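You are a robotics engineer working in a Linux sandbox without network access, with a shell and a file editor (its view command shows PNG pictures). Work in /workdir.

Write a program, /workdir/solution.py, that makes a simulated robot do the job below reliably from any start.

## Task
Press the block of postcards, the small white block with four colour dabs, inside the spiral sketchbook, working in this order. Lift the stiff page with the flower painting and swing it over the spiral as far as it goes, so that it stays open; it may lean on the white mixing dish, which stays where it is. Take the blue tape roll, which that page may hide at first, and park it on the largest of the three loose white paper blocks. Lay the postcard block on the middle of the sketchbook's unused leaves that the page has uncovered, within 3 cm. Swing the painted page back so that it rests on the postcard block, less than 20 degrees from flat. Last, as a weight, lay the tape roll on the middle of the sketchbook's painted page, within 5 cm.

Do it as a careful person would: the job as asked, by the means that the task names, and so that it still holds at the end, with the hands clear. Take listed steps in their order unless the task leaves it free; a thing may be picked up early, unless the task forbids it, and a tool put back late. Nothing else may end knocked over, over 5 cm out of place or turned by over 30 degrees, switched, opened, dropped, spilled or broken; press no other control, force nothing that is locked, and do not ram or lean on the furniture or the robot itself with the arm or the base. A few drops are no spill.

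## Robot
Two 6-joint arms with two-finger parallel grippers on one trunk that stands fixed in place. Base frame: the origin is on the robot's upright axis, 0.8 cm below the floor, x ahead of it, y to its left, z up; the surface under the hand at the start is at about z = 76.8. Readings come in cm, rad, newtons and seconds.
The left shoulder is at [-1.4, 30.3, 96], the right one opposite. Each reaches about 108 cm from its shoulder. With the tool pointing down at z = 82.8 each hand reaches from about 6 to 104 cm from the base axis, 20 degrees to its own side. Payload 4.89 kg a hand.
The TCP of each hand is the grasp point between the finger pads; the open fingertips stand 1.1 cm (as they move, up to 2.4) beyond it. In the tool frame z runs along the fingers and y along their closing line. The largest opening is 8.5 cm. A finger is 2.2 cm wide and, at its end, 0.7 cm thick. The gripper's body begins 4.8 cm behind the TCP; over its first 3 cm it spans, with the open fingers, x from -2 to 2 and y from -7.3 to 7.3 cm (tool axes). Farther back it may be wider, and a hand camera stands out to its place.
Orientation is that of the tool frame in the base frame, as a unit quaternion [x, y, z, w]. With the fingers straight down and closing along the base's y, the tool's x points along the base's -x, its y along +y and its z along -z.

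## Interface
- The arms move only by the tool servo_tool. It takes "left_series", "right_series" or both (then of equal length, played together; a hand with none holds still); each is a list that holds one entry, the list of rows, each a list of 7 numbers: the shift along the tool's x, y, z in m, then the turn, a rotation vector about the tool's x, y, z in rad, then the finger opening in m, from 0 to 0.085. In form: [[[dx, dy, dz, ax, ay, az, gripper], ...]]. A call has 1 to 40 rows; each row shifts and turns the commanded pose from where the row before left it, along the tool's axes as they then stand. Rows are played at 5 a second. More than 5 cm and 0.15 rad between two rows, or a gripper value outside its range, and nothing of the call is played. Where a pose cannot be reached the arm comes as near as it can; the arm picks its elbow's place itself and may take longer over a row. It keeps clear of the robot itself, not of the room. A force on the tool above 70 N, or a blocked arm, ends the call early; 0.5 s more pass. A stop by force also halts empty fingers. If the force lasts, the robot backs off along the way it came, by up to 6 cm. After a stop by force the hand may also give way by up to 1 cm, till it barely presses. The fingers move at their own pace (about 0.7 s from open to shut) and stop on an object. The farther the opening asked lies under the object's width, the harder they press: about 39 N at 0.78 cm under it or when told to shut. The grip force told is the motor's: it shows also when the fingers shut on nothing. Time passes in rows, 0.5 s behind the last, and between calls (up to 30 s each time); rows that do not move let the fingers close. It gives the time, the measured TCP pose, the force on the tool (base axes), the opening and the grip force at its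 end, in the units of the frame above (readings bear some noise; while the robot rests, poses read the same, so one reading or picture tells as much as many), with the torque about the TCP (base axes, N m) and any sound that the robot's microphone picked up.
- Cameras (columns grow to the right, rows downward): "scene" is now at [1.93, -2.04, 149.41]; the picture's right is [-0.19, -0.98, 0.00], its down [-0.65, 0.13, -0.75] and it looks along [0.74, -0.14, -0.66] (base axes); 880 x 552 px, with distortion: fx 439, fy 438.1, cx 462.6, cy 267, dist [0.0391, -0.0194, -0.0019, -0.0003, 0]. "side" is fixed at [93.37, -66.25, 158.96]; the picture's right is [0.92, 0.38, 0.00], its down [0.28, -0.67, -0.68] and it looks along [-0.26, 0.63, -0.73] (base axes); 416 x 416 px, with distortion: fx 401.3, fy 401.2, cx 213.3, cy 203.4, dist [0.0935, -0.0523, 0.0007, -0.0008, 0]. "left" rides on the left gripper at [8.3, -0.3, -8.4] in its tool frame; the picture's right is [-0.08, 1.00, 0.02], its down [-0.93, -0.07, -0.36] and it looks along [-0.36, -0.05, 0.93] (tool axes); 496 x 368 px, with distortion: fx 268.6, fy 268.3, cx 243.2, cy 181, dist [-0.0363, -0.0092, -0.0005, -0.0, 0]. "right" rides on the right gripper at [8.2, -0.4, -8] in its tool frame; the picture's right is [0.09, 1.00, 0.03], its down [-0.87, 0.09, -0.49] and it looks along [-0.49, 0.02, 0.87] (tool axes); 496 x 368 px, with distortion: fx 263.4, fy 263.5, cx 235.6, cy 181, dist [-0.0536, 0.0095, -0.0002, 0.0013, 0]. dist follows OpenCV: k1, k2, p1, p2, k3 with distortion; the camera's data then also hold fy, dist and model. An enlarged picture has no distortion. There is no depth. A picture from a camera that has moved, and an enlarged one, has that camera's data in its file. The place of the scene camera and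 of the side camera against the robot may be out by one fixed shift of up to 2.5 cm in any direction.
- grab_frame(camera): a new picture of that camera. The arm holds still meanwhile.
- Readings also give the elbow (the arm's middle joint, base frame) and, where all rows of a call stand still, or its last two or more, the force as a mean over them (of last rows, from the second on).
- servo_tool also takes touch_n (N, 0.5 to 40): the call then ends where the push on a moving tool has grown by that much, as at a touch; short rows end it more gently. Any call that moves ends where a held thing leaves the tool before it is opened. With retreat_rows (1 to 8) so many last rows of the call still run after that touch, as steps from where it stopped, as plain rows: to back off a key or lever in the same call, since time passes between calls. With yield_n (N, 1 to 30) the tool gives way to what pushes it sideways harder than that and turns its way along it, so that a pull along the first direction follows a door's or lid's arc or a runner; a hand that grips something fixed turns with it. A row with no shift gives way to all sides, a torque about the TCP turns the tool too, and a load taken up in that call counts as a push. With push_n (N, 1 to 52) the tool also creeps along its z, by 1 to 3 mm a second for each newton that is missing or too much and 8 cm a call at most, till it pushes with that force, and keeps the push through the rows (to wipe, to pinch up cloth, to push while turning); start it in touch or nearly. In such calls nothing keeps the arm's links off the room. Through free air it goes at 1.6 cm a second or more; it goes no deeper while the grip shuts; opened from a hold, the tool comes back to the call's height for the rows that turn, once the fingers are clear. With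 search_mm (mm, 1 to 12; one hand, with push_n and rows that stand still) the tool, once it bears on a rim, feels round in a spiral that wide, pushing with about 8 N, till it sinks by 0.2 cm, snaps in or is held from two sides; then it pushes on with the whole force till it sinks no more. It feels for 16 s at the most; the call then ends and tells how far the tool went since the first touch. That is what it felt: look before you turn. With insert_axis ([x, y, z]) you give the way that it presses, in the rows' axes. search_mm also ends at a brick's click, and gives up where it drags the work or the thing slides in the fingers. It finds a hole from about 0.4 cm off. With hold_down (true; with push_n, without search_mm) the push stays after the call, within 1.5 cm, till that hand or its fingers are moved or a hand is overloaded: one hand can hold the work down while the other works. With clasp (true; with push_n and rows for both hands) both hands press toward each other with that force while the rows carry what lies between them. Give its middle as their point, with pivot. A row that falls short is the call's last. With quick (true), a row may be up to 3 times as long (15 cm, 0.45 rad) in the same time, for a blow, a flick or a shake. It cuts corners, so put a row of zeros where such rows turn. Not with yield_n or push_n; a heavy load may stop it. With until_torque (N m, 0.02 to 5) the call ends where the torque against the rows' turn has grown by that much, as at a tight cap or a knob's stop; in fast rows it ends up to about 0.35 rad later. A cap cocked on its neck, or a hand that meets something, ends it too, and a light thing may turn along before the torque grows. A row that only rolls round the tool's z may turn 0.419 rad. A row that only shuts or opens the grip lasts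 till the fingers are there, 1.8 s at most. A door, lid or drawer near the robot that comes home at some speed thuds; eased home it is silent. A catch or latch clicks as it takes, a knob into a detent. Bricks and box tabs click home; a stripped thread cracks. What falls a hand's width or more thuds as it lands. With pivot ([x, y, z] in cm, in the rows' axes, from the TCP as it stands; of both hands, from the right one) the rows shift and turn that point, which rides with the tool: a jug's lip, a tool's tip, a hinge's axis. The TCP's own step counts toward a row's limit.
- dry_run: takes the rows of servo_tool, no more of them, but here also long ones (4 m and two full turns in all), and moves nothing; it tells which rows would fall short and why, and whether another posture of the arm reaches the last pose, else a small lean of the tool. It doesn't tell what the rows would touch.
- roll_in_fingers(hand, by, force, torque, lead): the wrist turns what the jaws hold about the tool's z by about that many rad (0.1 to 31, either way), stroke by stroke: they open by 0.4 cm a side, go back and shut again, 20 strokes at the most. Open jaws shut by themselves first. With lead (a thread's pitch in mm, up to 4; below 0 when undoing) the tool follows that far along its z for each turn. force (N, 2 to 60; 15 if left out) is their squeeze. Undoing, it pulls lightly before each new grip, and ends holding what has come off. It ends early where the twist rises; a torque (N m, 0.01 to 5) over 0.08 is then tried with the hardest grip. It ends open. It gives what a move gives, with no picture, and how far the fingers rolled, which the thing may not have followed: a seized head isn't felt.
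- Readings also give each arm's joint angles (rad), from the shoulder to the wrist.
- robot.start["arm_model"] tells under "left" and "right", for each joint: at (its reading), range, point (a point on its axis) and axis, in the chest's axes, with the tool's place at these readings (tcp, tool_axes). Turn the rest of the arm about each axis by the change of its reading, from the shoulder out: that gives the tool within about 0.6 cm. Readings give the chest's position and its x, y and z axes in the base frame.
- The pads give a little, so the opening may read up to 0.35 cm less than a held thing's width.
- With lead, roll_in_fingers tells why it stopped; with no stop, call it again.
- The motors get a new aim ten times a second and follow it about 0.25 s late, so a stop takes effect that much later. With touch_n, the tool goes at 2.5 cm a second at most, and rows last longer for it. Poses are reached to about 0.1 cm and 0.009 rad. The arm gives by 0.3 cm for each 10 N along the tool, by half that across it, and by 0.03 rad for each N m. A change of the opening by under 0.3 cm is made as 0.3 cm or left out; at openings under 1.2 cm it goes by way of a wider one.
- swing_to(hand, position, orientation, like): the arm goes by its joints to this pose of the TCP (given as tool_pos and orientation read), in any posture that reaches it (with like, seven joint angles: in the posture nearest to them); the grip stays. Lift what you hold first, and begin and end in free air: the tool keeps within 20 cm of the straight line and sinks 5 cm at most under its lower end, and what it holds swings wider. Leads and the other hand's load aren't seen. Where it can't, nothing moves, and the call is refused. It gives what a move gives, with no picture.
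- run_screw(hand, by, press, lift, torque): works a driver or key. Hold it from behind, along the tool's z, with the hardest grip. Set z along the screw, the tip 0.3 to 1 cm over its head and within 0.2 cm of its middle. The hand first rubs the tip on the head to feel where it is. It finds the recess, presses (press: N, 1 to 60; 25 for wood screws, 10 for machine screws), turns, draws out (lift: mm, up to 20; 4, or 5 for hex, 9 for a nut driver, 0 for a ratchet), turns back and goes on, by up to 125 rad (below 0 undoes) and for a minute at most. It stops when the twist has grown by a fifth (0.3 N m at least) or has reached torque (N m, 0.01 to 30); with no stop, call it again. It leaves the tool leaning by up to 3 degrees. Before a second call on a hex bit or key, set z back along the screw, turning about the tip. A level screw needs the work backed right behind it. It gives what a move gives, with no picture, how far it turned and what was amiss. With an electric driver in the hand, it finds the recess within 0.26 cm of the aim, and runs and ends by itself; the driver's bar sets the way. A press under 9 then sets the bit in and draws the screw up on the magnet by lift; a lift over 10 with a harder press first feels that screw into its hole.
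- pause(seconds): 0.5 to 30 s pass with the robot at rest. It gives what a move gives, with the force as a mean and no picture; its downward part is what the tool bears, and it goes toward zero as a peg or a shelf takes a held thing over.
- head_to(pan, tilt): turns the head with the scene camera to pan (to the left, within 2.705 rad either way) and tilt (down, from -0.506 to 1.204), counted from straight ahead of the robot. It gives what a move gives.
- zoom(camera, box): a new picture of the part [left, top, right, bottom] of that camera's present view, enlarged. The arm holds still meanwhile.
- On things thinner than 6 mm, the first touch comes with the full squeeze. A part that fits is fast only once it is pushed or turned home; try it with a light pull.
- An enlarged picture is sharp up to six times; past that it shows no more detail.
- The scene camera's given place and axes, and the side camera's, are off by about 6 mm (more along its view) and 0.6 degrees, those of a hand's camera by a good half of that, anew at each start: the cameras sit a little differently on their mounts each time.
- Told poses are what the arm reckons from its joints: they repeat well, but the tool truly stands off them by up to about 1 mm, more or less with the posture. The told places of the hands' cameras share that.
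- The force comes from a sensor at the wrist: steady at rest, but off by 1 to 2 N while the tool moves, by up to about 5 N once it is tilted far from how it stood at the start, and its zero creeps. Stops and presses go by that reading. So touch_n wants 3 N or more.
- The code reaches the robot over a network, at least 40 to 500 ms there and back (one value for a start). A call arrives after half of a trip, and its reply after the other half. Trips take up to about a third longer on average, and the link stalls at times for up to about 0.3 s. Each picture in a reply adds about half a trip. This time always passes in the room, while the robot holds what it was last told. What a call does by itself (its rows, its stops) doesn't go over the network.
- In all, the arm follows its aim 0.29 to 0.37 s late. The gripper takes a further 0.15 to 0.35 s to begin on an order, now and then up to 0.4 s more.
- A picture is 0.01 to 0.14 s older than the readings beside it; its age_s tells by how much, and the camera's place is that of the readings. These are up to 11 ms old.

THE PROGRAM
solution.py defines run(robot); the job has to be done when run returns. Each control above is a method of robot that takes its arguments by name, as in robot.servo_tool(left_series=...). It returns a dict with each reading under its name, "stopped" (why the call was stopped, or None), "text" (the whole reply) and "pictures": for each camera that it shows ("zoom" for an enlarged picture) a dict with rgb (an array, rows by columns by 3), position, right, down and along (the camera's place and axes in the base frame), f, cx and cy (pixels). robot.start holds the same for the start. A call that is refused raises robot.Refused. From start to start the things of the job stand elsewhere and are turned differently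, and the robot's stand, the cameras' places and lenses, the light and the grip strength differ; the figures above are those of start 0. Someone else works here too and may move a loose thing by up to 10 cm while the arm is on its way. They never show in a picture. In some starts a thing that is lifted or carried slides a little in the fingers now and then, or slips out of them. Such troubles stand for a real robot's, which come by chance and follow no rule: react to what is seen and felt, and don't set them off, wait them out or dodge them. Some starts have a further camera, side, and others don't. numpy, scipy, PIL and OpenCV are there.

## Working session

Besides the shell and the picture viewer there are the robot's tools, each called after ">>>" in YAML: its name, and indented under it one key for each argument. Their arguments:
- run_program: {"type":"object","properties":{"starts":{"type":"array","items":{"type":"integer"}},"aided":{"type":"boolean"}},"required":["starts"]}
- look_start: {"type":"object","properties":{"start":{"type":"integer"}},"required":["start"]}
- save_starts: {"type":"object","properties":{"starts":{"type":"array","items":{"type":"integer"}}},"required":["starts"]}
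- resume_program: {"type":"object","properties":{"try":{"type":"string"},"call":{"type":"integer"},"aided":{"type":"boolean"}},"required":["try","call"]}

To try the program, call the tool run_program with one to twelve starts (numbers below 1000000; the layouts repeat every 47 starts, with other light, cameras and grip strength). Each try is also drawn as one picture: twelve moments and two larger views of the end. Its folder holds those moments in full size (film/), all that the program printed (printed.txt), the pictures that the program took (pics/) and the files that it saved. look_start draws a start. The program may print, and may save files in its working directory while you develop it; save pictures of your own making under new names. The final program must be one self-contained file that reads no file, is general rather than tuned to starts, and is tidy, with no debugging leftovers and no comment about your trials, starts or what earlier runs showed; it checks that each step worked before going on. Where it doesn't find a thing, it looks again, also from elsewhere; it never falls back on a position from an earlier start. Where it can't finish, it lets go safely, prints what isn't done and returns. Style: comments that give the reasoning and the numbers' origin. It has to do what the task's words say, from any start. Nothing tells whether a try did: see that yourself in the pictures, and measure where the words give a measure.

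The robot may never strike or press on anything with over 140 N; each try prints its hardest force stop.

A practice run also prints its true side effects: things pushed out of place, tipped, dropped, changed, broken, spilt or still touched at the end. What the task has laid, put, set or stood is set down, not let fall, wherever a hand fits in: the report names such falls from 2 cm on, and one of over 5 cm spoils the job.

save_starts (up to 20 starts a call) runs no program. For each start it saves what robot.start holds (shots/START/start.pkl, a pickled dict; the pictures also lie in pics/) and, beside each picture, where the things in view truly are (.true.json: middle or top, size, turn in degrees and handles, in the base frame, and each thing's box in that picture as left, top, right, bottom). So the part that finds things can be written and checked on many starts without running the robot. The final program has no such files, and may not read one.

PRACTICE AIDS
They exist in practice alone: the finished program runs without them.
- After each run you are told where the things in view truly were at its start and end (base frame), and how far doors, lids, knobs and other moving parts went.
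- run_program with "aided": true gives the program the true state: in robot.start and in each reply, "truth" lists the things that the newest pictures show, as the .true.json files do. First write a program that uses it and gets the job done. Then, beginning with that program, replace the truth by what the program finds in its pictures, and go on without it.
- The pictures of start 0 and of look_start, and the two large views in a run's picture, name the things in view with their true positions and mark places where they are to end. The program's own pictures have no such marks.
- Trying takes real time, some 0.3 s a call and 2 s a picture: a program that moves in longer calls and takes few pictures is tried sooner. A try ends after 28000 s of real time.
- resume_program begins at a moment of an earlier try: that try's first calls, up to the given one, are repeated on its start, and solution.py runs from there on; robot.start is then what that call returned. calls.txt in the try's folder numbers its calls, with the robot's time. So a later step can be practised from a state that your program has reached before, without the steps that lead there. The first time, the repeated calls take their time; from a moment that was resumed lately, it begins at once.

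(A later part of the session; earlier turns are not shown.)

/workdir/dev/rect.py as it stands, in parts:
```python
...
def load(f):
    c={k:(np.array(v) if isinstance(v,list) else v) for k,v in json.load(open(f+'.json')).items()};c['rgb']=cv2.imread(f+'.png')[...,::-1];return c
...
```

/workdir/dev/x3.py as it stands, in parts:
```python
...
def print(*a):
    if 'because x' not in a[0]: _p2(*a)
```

View /workdir/runs/037_start338/film.png

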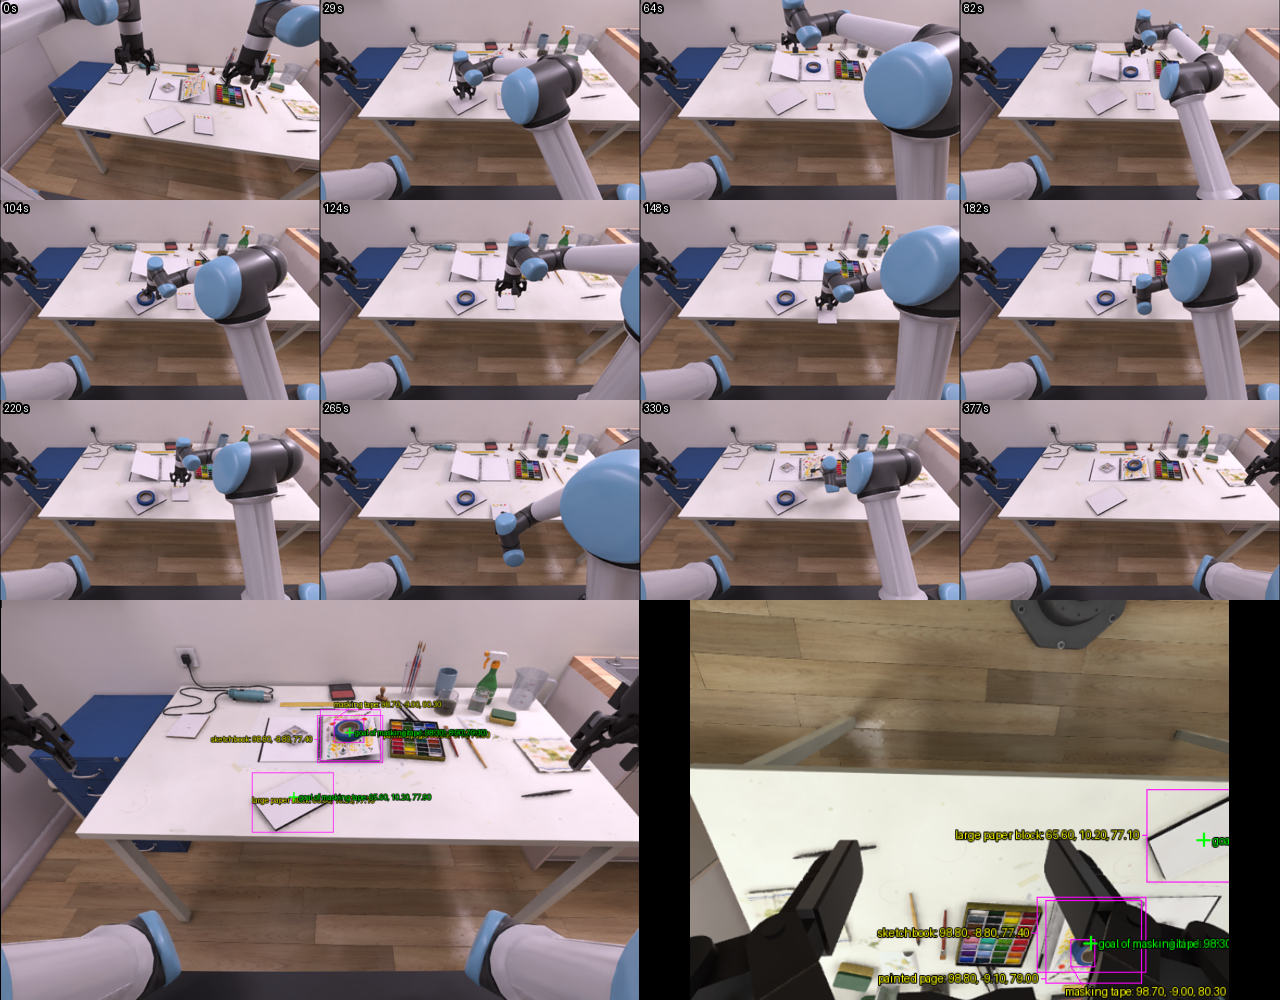

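>>> run_program:
  starts: [361,363,364,365,366,367,369,371,372,373,375]

```text
start 361: the program ran to its end; ended at 312 s after 108 calls; force stops 0; side effects: none; picture: runs/039_start361/film.png
truly, at the start (base frame, cm): painted page middle [95.2, -1.6, 81.4], turned to 28.2 degrees (shut 0.0, open 180.0); masking tape middle [95.0, -2.2, 77.4], turned -87.0 degrees; large paper block middle [55.5, 12.0, 75.9], turned -175.0 degrees; postcard block middle [70.8, -12.4, 75.8], turned -87.0 degrees; sketchbook middle [95.3, -2.7, 76.3], turned -87.0 degrees; forest green paint pan middle [85.6, -30.0, 76.2], turned -93.0 degrees; ochre yellow paint pan middle [85.9, -25.5, 76.2], turned -93.0 degrees; white paint pan middle [85.4, -34.5, 76.2], turned -93.0 degrees; crimson paint pan middle [86.1, -21.1, 76.2], turned -93.0 degrees
truly, at the end (base frame, cm): painted page middle [95.4, -2.9, 77.8], turned to 8.0 degrees (shut 0.0, open 180.0); masking tape middle [95.4, -2.6, 79.0], turned -91.0 degrees; large paper block middle [55.5, 12.0, 75.9], turned -175.0 degrees; postcard block middle [95.3, -2.8, 76.6], turned -87.0 degrees; sketchbook middle [95.4, -2.6, 76.3], turned -87.0 degrees
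truly, parts that move: painted page turns from 0 (shut) to 180 (open) degrees: 28.2 at the start, 8 to 158.8 on the way, 8 at the end; sketchbook cover turns from 0 (shut) to 180 (open) degrees: 180 at the start, 180 to 180 on the way, 180 at the end
The postcard block is pressed in the sketchbook, under the tape roll.

start 363: the program ran to its end; ended at 267 s after 99 calls; force stops 0; side effects: none; picture: runs/039_start363/film.png
truly, at the start (base frame, cm): painted page middle [92.9, -4.8, 81.6], turned to 28.2 degrees (shut 0.0, open 180.0); masking tape middle [92.7, -5.4, 77.6], turned -84.0 degrees; large paper block middle [67.1, 9.0, 76.0], turned -174.0 degrees; postcard block middle [64.5, -14.2, 75.9], turned -84.0 degrees; sketchbook middle [93.0, -5.9, 76.4], turned -84.0 degrees
truly, at the end (base frame, cm): painted page middle [93.9, -6.1, 77.8], turned to 7.6 degrees (shut 0.0, open 180.0); masking tape middle [94.7, -5.8, 79.1], turned -89.0 degrees; large paper block middle [67.1, 9.0, 76.0], turned -175.0 degrees; postcard block middle [94.3, -6.2, 76.7], turned -83.0 degrees; sketchbook middle [93.9, -5.8, 76.4], turned -84.0 degrees
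truly, parts that move: painted page turns from 0 (shut) to 180 (open) degrees: 28.2 at the start, 7.6 to 164.2 on the way, 7.6 at the end; sketchbook cover turns from 0 (shut) to 180 (open) degrees: 180 at the start, 180 to 180 on the way, 180 at the end
The postcard block is pressed in the sketchbook, under the tape roll.

start 364: the program ran to its end; ended at 262 s after 108 calls; force stops 0; side effects: none; picture: runs/039_start364/film.png
truly, at the start (base frame, cm): painted page middle [91.9, -16.7, 82.7], turned to 28.2 degrees (shut 0.0, open 180.0); masking tape middle [91.6, -17.2, 78.7], turned -96.0 degrees; large paper block middle [58.4, 15.7, 77.2], turned 120.0 degrees; postcard block middle [56.4, -18.2, 77.1], turned -96.0 degrees; sketchbook middle [91.8, -17.7, 77.6], turned -95.0 degrees
truly, at the end (base frame, cm): painted page middle [92.0, -18.0, 79.0], turned to 7.6 degrees (shut 0.0, open 180.0); masking tape middle [91.2, -18.4, 80.3], turned -96.0 degrees; large paper block middle [58.4, 15.7, 77.2], turned 120.0 degrees; postcard block middle [91.2, -18.2, 77.9], turned -96.0 degrees; sketchbook middle [92.0, -17.8, 77.6], turned -96.0 degrees
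truly, parts that move: painted page turns from 0 (shut) to 180 (open) degrees: 28.2 at the start, 7.6 to 161.6 on the way, 7.6 at the end; sketchbook cover turns from 0 (shut) to 180 (open) degrees: 180 at the start, 180 to 180 on the way, 180 at the end
Once more, because the tape roll is not in the fingers.
The postcard block is pressed in the sketchbook, under the tape roll.

start 365: the program ran to its end; ended at 240 s after 92 calls; force stops 0; side effects: none; picture: runs/039_start365/film.png
truly, at the start (base frame, cm): painted page middle [91.9, -4.3, 82.4], turned to 28.2 degrees (shut 0.0, open 180.0); masking tape middle [91.7, -4.9, 78.4], turned -85.0 degrees; large paper block middle [59.0, 6.7, 76.9], turned -163.0 degrees; postcard block middle [52.8, -16.6, 76.7], turned -85.0 degrees; sketchbook middle [92.0, -5.3, 77.3], turned -84.0 degrees
truly, at the end (base frame, cm): painted page middle [92.2, -5.5, 78.7], turned to 8.0 degrees (shut 0.0, open 180.0); masking tape middle [91.6, -5.6, 80.0], turned -73.0 degrees; large paper block middle [59.0, 6.7, 76.9], turned -163.0 degrees; postcard block middle [91.5, -5.6, 77.5], turned -84.0 degrees; sketchbook middle [92.2, -5.3, 77.3], turned -84.0 degrees
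truly, parts that move: painted page turns from 0 (shut) to 180 (open) degrees: 28.2 at the start, 7.9 to 159.6 on the way, 8 at the end; sketchbook cover turns from 0 (shut) to 180 (open) degrees: 180 at the start, 180 to 180 on the way, 180 at the end
The postcard block is pressed in the sketchbook, under the tape roll.

start 366: the program ran to its end; ended at 281 s after 92 calls; force stops 0; side effects: none; picture: runs/039_start366/film.png
truly, at the start (base frame, cm): painted page middle [92.1, -12.8, 82.8], turned to 28.2 degrees (shut 0.0, open 180.0); masking tape middle [91.9, -13.3, 78.8], turned -94.0 degrees; large paper block middle [63.8, 6.2, 77.2], turned 121.0 degrees; postcard block middle [52.3, -16.8, 77.1], turned -94.0 degrees; sketchbook middle [92.0, -13.8, 77.6], turned -94.0 degrees; forest green paint pan middle [79.1, -39.8, 77.5], turned -100.0 degrees; white paint pan middle [78.4, -44.2, 77.5], turned -100.0 degrees; ochre yellow paint pan middle [79.9, -35.3, 77.5], turned -100.0 degrees; crimson paint pan middle [80.7, -31.0, 77.5], turned -100.0 degrees; pine green paint pan middle [81.8, -40.4, 77.5], turned -100.0 degrees; blue grey paint pan middle [81.1, -44.8, 77.5], turned -100.0 degrees; lemon yellow paint pan middle [82.6, -35.8, 77.5], turned -100.0 degrees; rose madder paint pan middle [83.4, -31.3, 77.5], turned -100.0 degrees; black paint pan middle [84.5, -40.8, 77.5], turned -100.0 degrees; raw umber paint pan middle [83.8, -45.2, 77.5], turned -100.0 degrees
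truly, at the end (base frame, cm): painted page middle [92.3, -14.0, 79.1], turned to 7.8 degrees (shut 0.0, open 180.0); masking tape middle [92.1, -13.7, 80.3], turned -96.0 degrees; large paper block middle [63.8, 6.1, 77.2], turned 121.0 degrees; postcard block middle [92.2, -14.1, 77.9], turned -93.0 degrees; sketchbook middle [92.3, -13.7, 77.6], turned -93.0 degrees
truly, parts that move: painted page turns from 0 (shut) to 180 (open) degrees: 28.2 at the start, 7.8 to 156.4 on the way, 7.8 at the end; sketchbook cover turns from 0 (shut) to 180 (open) degrees: 180 at the start, 180 to 180 on the way, 180 at the end
The postcard block is pressed in the sketchbook, under the tape roll.

start 367: the program ran to its end; ended at 286 s after 99 calls; force stops 0; side effects: none; picture: runs/039_start367/film.png
truly, at the start (base frame, cm): painted page middle [92.4, -10.4, 82.0], turned to 28.2 degrees (shut 0.0, open 180.0); masking tape middle [92.2, -10.9, 78.0], turned -91.0 degrees; large paper block middle [58.1, 14.7, 76.4], turned -77.0 degrees; postcard block middle [53.5, -22.1, 76.3], turned -91.0 degrees; sketchbook middle [92.4, -11.4, 76.8], turned -91.0 degrees; ochre yellow paint pan middle [78.2, -33.8, 76.7], turned -99.0 degrees; forest green paint pan middle [77.5, -38.3, 76.7], turned -99.0 degrees; crimson paint pan middle [78.9, -29.4, 76.7], turned -99.0 degrees; white paint pan middle [76.8, -42.6, 76.7], turned -99.0 degrees; lemon yellow paint pan middle [80.9, -34.2, 76.7], turned -99.0 degrees; pine green paint pan middle [80.2, -38.8, 76.7], turned -99.0 degrees; rose madder paint pan middle [81.6, -29.8, 76.7], turned -99.0 degrees; blue grey paint pan middle [79.4, -43.3, 76.7], turned -99.0 degrees; olive green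 paint pan middle [83.6, -34.8, 76.7], turned -99.0 degrees; black paint pan middle [82.8, -39.3, 76.7], turned -99.0 degrees; carmine paint pan middle [84.3, -30.4, 76.7], turned -99.0 degrees
truly, at the end (base frame, cm): painted page middle [93.0, -11.6, 78.3], turned to 7.8 degrees (shut 0.0, open 180.0); masking tape middle [93.5, -11.6, 79.6], turned -96.0 degrees; large paper block middle [58.1, 14.7, 76.4], turned -77.0 degrees; postcard block middle [93.1, -11.7, 77.1], turned -91.0 degrees; sketchbook middle [93.0, -11.4, 76.8], turned -91.0 degrees
truly, parts that move: painted page turns from 0 (shut) to 180 (open) degrees: 28.2 at the start, 7.8 to 160.5 on the way, 7.8 at the end; sketchbook cover turns from 0 (shut) to 180 (open) degrees: 180 at the start, 180 to 180 on the way, 180 at the end
The postcard block is pressed in the sketchbook, under the tape roll.

start 369: the program ran to its end; ended at 270 s after 99 calls; force stops 0; side effects: none; picture: runs/039_start369/film.png
truly, at the start (base frame, cm): painted page middle [99.0, -2.4, 82.1], turned to 28.2 degrees (shut 0.0, open 180.0); masking tape middle [98.9, -3.0, 78.1], turned -83.0 degrees; large paper block middle [68.6, 18.5, 76.6], turned -158.0 degrees; postcard block middle [61.9, -10.9, 76.4], turned -83.0 degrees; sketchbook middle [99.2, -3.5, 76.9], turned -82.0 degrees
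truly, at the end (base frame, cm): painted page middle [99.4, -3.6, 78.5], turned to 8.3 degrees (shut 0.0, open 180.0); masking tape middle [99.2, -3.7, 79.8], turned -85.0 degrees; large paper block middle [68.6, 18.5, 76.6], turned -158.0 degrees; postcard block middle [99.4, -3.4, 77.2], turned -81.0 degrees; sketchbook middle [99.4, -3.4, 76.9], turned -82.0 degrees
truly, parts that move: painted page turns from 0 (shut) to 180 (open) degrees: 28.2 at the start, 8.3 to 158.6 on the way, 8.3 at the end; sketchbook cover turns from 0 (shut) to 180 (open) degrees: 180 at the start, 180 to 180 on the way, 180 at the end
The postcard block is pressed in the sketchbook, under the tape roll.

start 371: the program ran to its end; ended at 292 s after 99 calls; force stops 0; side effects: none; picture: runs/039_start371/film.png
truly, at the start (base frame, cm): painted page middle [90.3, -14.5, 81.8], turned to 28.2 degrees (shut 0.0, open 180.0); masking tape middle [90.0, -15.0, 77.8], turned -95.0 degrees; large paper block middle [65.9, 16.9, 76.3], turned -3.0 degrees; postcard block middle [51.0, -15.8, 76.1], turned -95.0 degrees; sketchbook middle [90.2, -15.5, 76.7], turned -95.0 degrees
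truly, at the end (base frame, cm): painted page middle [90.3, -15.8, 78.1], turned to 7.8 degrees (shut 0.0, open 180.0); masking tape middle [90.5, -15.8, 79.4], turned -94.0 degrees; large paper block middle [65.9, 16.9, 76.3], turned -3.0 degrees; postcard block middle [89.9, -15.8, 76.9], turned -94.0 degrees; sketchbook middle [90.3, -15.5, 76.7], turned -95.0 degrees
truly, parts that move: painted page turns from 0 (shut) to 180 (open) degrees: 28.2 at the start, 7.7 to 159.2 on the way, 7.8 at the end; sketchbook cover turns from 0 (shut) to 180 (open) degrees: 180 at the start, 180 to 180 on the way, 180 at the end
The postcard block is pressed in the sketchbook, under the tape roll.

start 372: the program ran to its end; ended at 267 s after 99 calls; force stops 0; side effects: none; picture: runs/039_start372/film.png
truly, at the start (base frame, cm): painted page middle [94.5, -13.7, 81.2], turned to 28.2 degrees (shut 0.0, open 180.0); masking tape middle [94.2, -14.2, 77.2], turned -94.0 degrees; large paper block middle [63.9, 6.2, 75.7], turned 2.0 degrees; postcard block middle [60.6, -26.7, 75.5], turned -94.0 degrees; sketchbook middle [94.4, -14.7, 76.1], turned -93.0 degrees
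truly, at the end (base frame, cm): painted page middle [94.6, -15.0, 77.6], turned to 8.2 degrees (shut 0.0, open 180.0); masking tape middle [94.2, -14.7, 78.8], turned -88.0 degrees; large paper block middle [63.9, 6.2, 75.7], turned 2.0 degrees; postcard block middle [94.2, -14.7, 76.3], turned -93.0 degrees; sketchbook middle [94.7, -14.7, 76.1], turned -93.0 degrees
truly, parts that move: painted page turns from 0 (shut) to 180 (open) degrees: 28.2 at the start, 8.2 to 161.5 on the way, 8.2 at the end; sketchbook cover turns from 0 (shut) to 180 (open) degrees: 180 at the start, 180 to 180 on the way, 180 at the end
The postcard block is pressed in the sketchbook, under the tape roll.

start 373: the program ran to its end; ended at 483 s after 190 calls; force stops 0; side effects: none; picture: runs/039_start373/film.png
truly, at the start (base frame, cm): painted page middle [95.9, -2.1, 82.9], turned to 28.2 degrees (shut 0.0, open 180.0); masking tape middle [95.7, -2.7, 78.9], turned -87.0 degrees; large paper block middle [59.6, 14.1, 77.3], turned -144.0 degrees; postcard block middle [57.0, -13.4, 77.2], turned -87.0 degrees; sketchbook middle [96.0, -3.1, 77.7], turned -86.0 degrees
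truly, at the end (base frame, cm): painted page middle [95.9, -3.4, 79.2], turned to 8.2 degrees (shut 0.0, open 180.0); masking tape middle [96.1, -3.7, 80.6], turned -84.0 degrees; large paper block middle [59.6, 14.1, 77.3], turned -144.0 degrees; postcard block middle [95.8, -3.2, 78.0], turned -85.0 degrees; sketchbook middle [95.9, -3.1, 77.7], turned -86.0 degrees
truly, parts that move: painted page turns from 0 (shut) to 180 (open) degrees: 28.2 at the start, 8.2 to 163.1 on the way, 8.2 at the end; sketchbook cover turns from 0 (shut) to 180 (open) degrees: 180 at the start, 180 to 180 on the way, 180 at the end
Once more, because the right hand was stopped (stopped in row 37 (right hand): the held thing left the tool; the commanded pose is now the measured one).
Once more, because the right hand fell short.
Once more, because the right hand was stopped (stopped in row 9 (right hand): the held thing left the tool; the commanded pose is now the measured one).
The postcard block is pressed in the sketchbook, under the tape roll.

start 375: the program ran to its end; ended at 288 s after 106 calls; force stops 0; side effects: none; picture: runs/039_start375/film.png
truly, at the start (base frame, cm): painted page middle [90.5, -22.2, 81.8], turned to 28.2 degrees (shut 0.0, open 180.0); masking tape middle [90.2, -22.7, 77.8], turned -97.0 degrees; large paper block middle [59.7, 12.3, 76.3], turned 59.0 degrees; postcard block middle [65.8, -22.4, 76.1], turned -97.0 degrees; sketchbook middle [90.4, -23.2, 76.7], turned -96.0 degrees; ochre yellow paint pan middle [77.5, -44.4, 76.6], turned -102.0 degrees; crimson paint pan middle [78.4, -40.0, 76.6], turned -102.0 degrees; forest green paint pan middle [76.6, -48.8, 76.6], turned -102.0 degrees; white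 paint pan middle [75.7, -53.1, 76.6], turned -102.0 degrees; lemon yellow paint pan middle [80.2, -44.9, 76.6], turned -102.0 degrees; rose madder paint pan middle [81.1, -40.5, 76.6], turned -102.0 degrees; pine green paint pan middle [79.2, -49.4, 76.6], turned -102.0 degrees
truly, at the end (base frame, cm): painted page middle [90.5, -23.5, 78.3], turned to 8.7 degrees (shut 0.0, open 180.0); masking tape middle [90.3, -23.0, 79.5], turned -92.0 degrees; large paper block middle [59.7, 12.3, 76.3], turned 59.0 degrees; postcard block middle [90.7, -23.0, 77.0], turned -95.0 degrees; sketchbook middle [90.6, -23.2, 76.7], turned -96.0 degrees
truly, parts that move: painted page turns from 0 (shut) to 180 (open) degrees: 28.2 at the start, 8.7 to 158.3 on the way, 8.7 at the end; sketchbook cover turns from 0 (shut) to 180 (open) degrees: 180 at the start, 180 to 180 on the way, 180 at the end
The postcard block is pressed in the sketchbook, under the tape roll.
```

View /workdir/runs/039_start373/film.png

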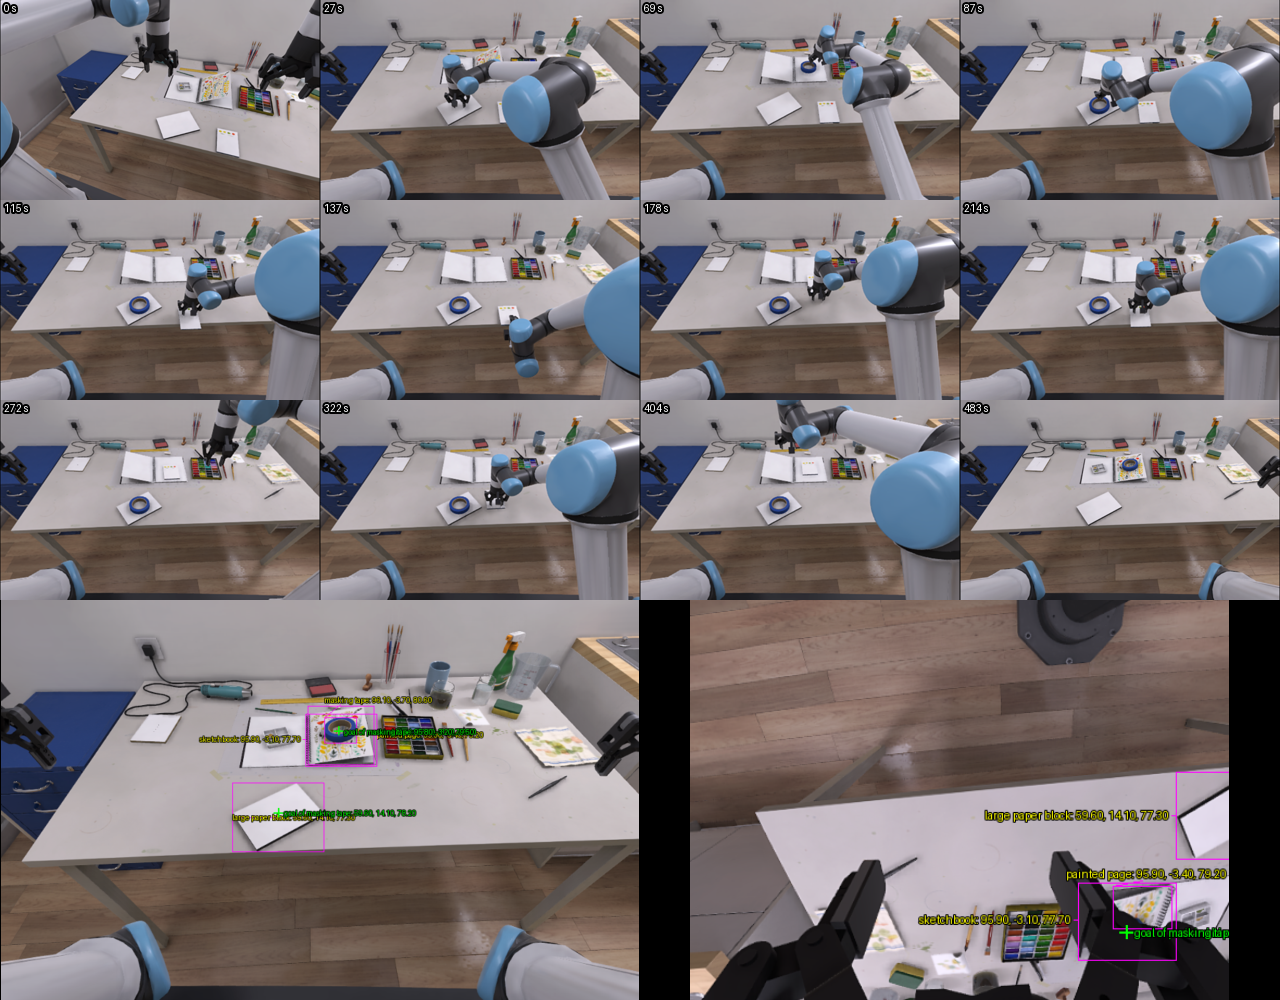

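```bash
cd /workdir && cat runs/039_start373/calls.txt | awk '{printf "%s:%s:%s ", $1,$2,substr($4,1,2)}'; echo; python3 -c "
from PIL import Image, ImageDraw
import glob, json
fs=sorted(glob.glob('runs/039_start373/pics/*_right.png'))[1:]
print(len(fs))
W,H=248,184
n=7
im=Image.new('RGB',(n*W,((len(fs)+n-1)//n)*H))
for i,f in enumerate(fs):
    p=Image.open(f).convert('RGB').resize((W,H))
    j=json.load(open(f[:-4]+'.json'))
    ImageDraw.Draw(p).text((4,4),f.split('/')[-1][:3]+' '+str([round(x) for x in j['position']]),fill=(255,0,0))
    im.paste(p,((i%n)*W,(i//n)*H))
im.save('/workdir/dev/sheet373.png')
"; grep -h "Once more" runs/03[6-9]_*/printed.txt | sed 's/row [0-9]*/row N/' | sort | uniq -c; grep -l "Once more" runs/03[6-9]_*/printed.txt; cmp solution.py runs/039_start373/solution.py && echo same
```

```text
1:2.7:se 2:5.7:se 3:7.0:he 4:7.2:zo 5:20.7:se 6:20.9:gr 7:24.0:se 8:27.5:se 9:30.1:se 10:30.2:gr 11:33.5:se 12:33.7:gr 13:38.1:se 14:56.0:se 15:59.0:se 16:62.8:se 17:62.9:gr 18:66.7:se 19:66.8:gr 20:68.6:se 21:72.6:se 22:73.6:se 23:75.2:se 24:76.5:se 25:80.7:se 26:83.6:se 27:85.2:se 28:86.5:se 29:88.9:se 30:89.0:gr 31:91.3:se 32:91.4:gr 33:94.7:se 34:94.8:gr 35:98.4:se 36:98.5:gr 37:101.8:se 38:101.9:gr 39:104.5:se 40:104.6:gr 41:106.4:se 42:106.5:gr 43:108.6:se 44:111.7:se 45:111.9:gr 46:115.0:se 47:116.7:se 48:119.1:se 49:119.2:gr 50:122.2:se 51:126.9:sw 52:129.1:se 53:129.2:gr 54:130.8:se 55:136.6:se 56:138.2:se 57:146.2:se 58:148.0:se 59:150.7:se 60:153.5:se 61:158.2:sw 62:161.0:se 63:161.1:gr 64:164.5:se 65:164.6:gr 66:166.7:se 67:166.8:gr 68:169.1:se 69:172.5:se 70:178.3:se 71:181.2:se 72:181.4:gr 73:184.8:se 74:184.9:gr 75:187.2:se 76:187.3:gr 77:189.6:se 78:192.9:se 79:198.7:se 80:200.4:se 81:202.4:se 82:202.6:gr 83:204.7:se 84:208.0:se 85:208.1:gr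 86:214.0:se 87:215.8:se 88:217.5:se 89:217.7:gr 90:219.8:se 91:223.0:se 92:223.2:gr 93:225.6:se 94:227.4:se 95:229.2:se 96:229.3:gr 97:232.4:se 98:237.1:sw 99:239.3:se 100:239.4:gr 101:241.2:se 102:246.7:se 103:248.3:se 104:257.1:se 105:259.3:se 106:261.3:se 107:264.0:se 108:267.4:se 109:272.1:sw 110:274.9:se 111:275.0:gr 112:278.5:se 113:278.7:gr 114:280.9:se 115:283.8:se 116:288.2:se 117:289.9:se 118:292.5:se 119:292.7:gr 120:294.9:se 121:298.5:se 122:304.3:se 123:306.0:se 124:308.2:se 125:308.4:gr 126:310.9:se 127:311.0:gr 128:313.3:se 129:316.7:se 130:322.5:se 131:324.3:se 132:326.3:se 133:326.4:gr 134:328.5:se 135:331.7:se 136:331.8:gr 137:337.7:se 138:339.4:se 139:341.8:se 140:342.0:gr 141:344.1:se 142:347.2:se 143:347.4:gr 144:349.6:se 145:351.4:se 146:353.2:se 147:353.3:gr 148:356.4:se 149:361.1:sw 150:363.5:se 151:363.6:gr 152:365.2:se 153:371.0:se 154:372.6:se 155:381.3:se 156:385.1:se 157:386.3:se 158:388.0:se 159:391.6:se 160:395.2:se 161:399.9:sw 162:403.5:se 163:403.7:gr 164:408.3:se 165:408.5:gr 166:411.9:se 167:412.1:gr 168:417.0:se 169:437.7:se 170:440.5:se 171:444.4:se 172:444.6:gr 173:446.8:se 174:447.0:gr 175:450.3:se 176:450.4:gr 177:452.5:se 178:456.5:se 179:457.4:se 180:459.0:se 181:460.4:se 182:464.6:se 183:467.8:se 184:469.4:se 185:470.8:se 186:473.9:se 187:474.1:gr 188:477.6:se 189:477.7:gr 190:482.8:se 
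46
      4 Once more, because a finger came down on top of the tape roll.
      1 Once more, because the right hand fell short.
      4 Once more, because the right hand was stopped (stopped in row N (right hand): the held thing left the tool; the commanded pose is now the measured one).
      4 Once more, because the tape roll is not in the fingers.
runs/036_start204/printed.txt
runs/036_start221/printed.txt
runs/036_start227/printed.txt
runs/037_start337/printed.txt
runs/037_start338/printed.txt
runs/037_start342/printed.txt
runs/038_start344/printed.txt
runs/038_start358/printed.txt
runs/039_start364/printed.txt
runs/039_start373/printed.txt
same
```

View /workdir/dev/sheet373.png

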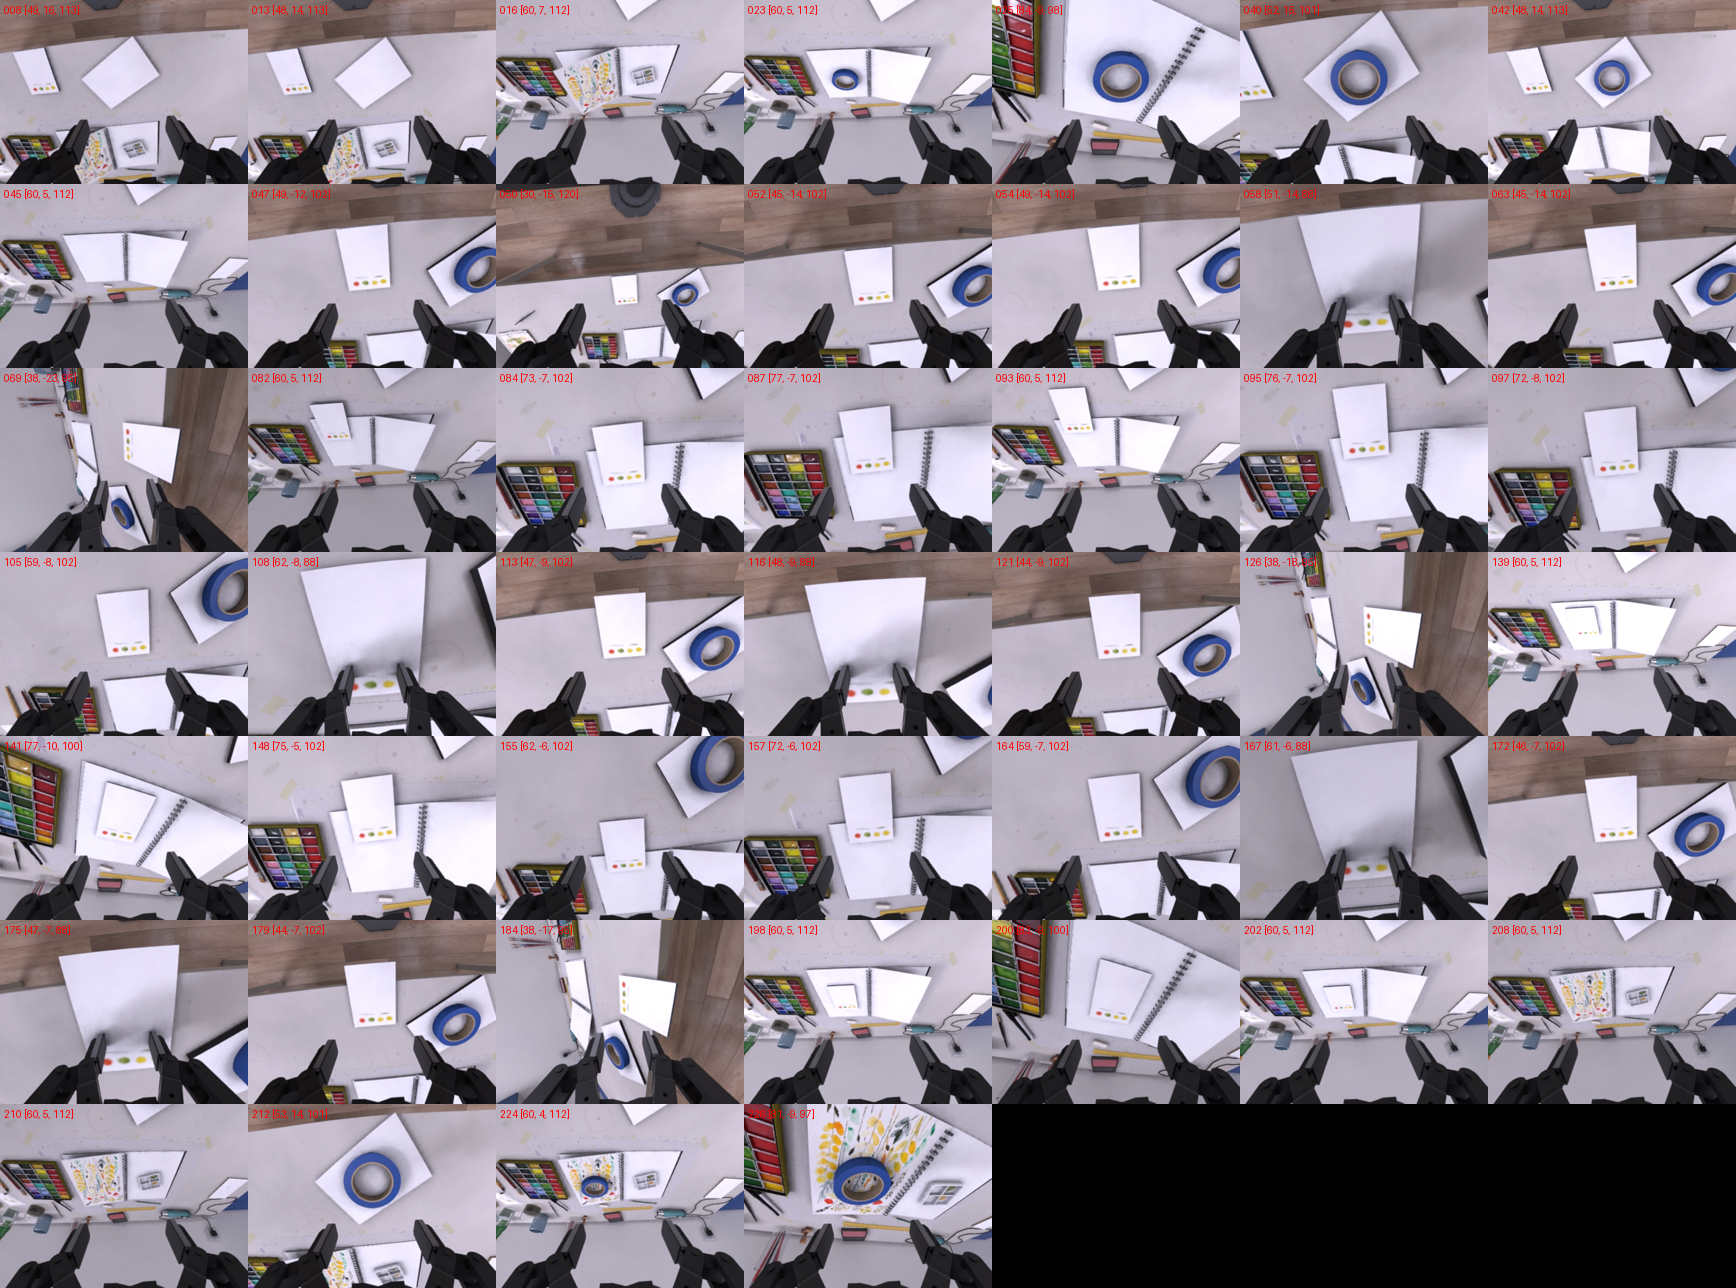

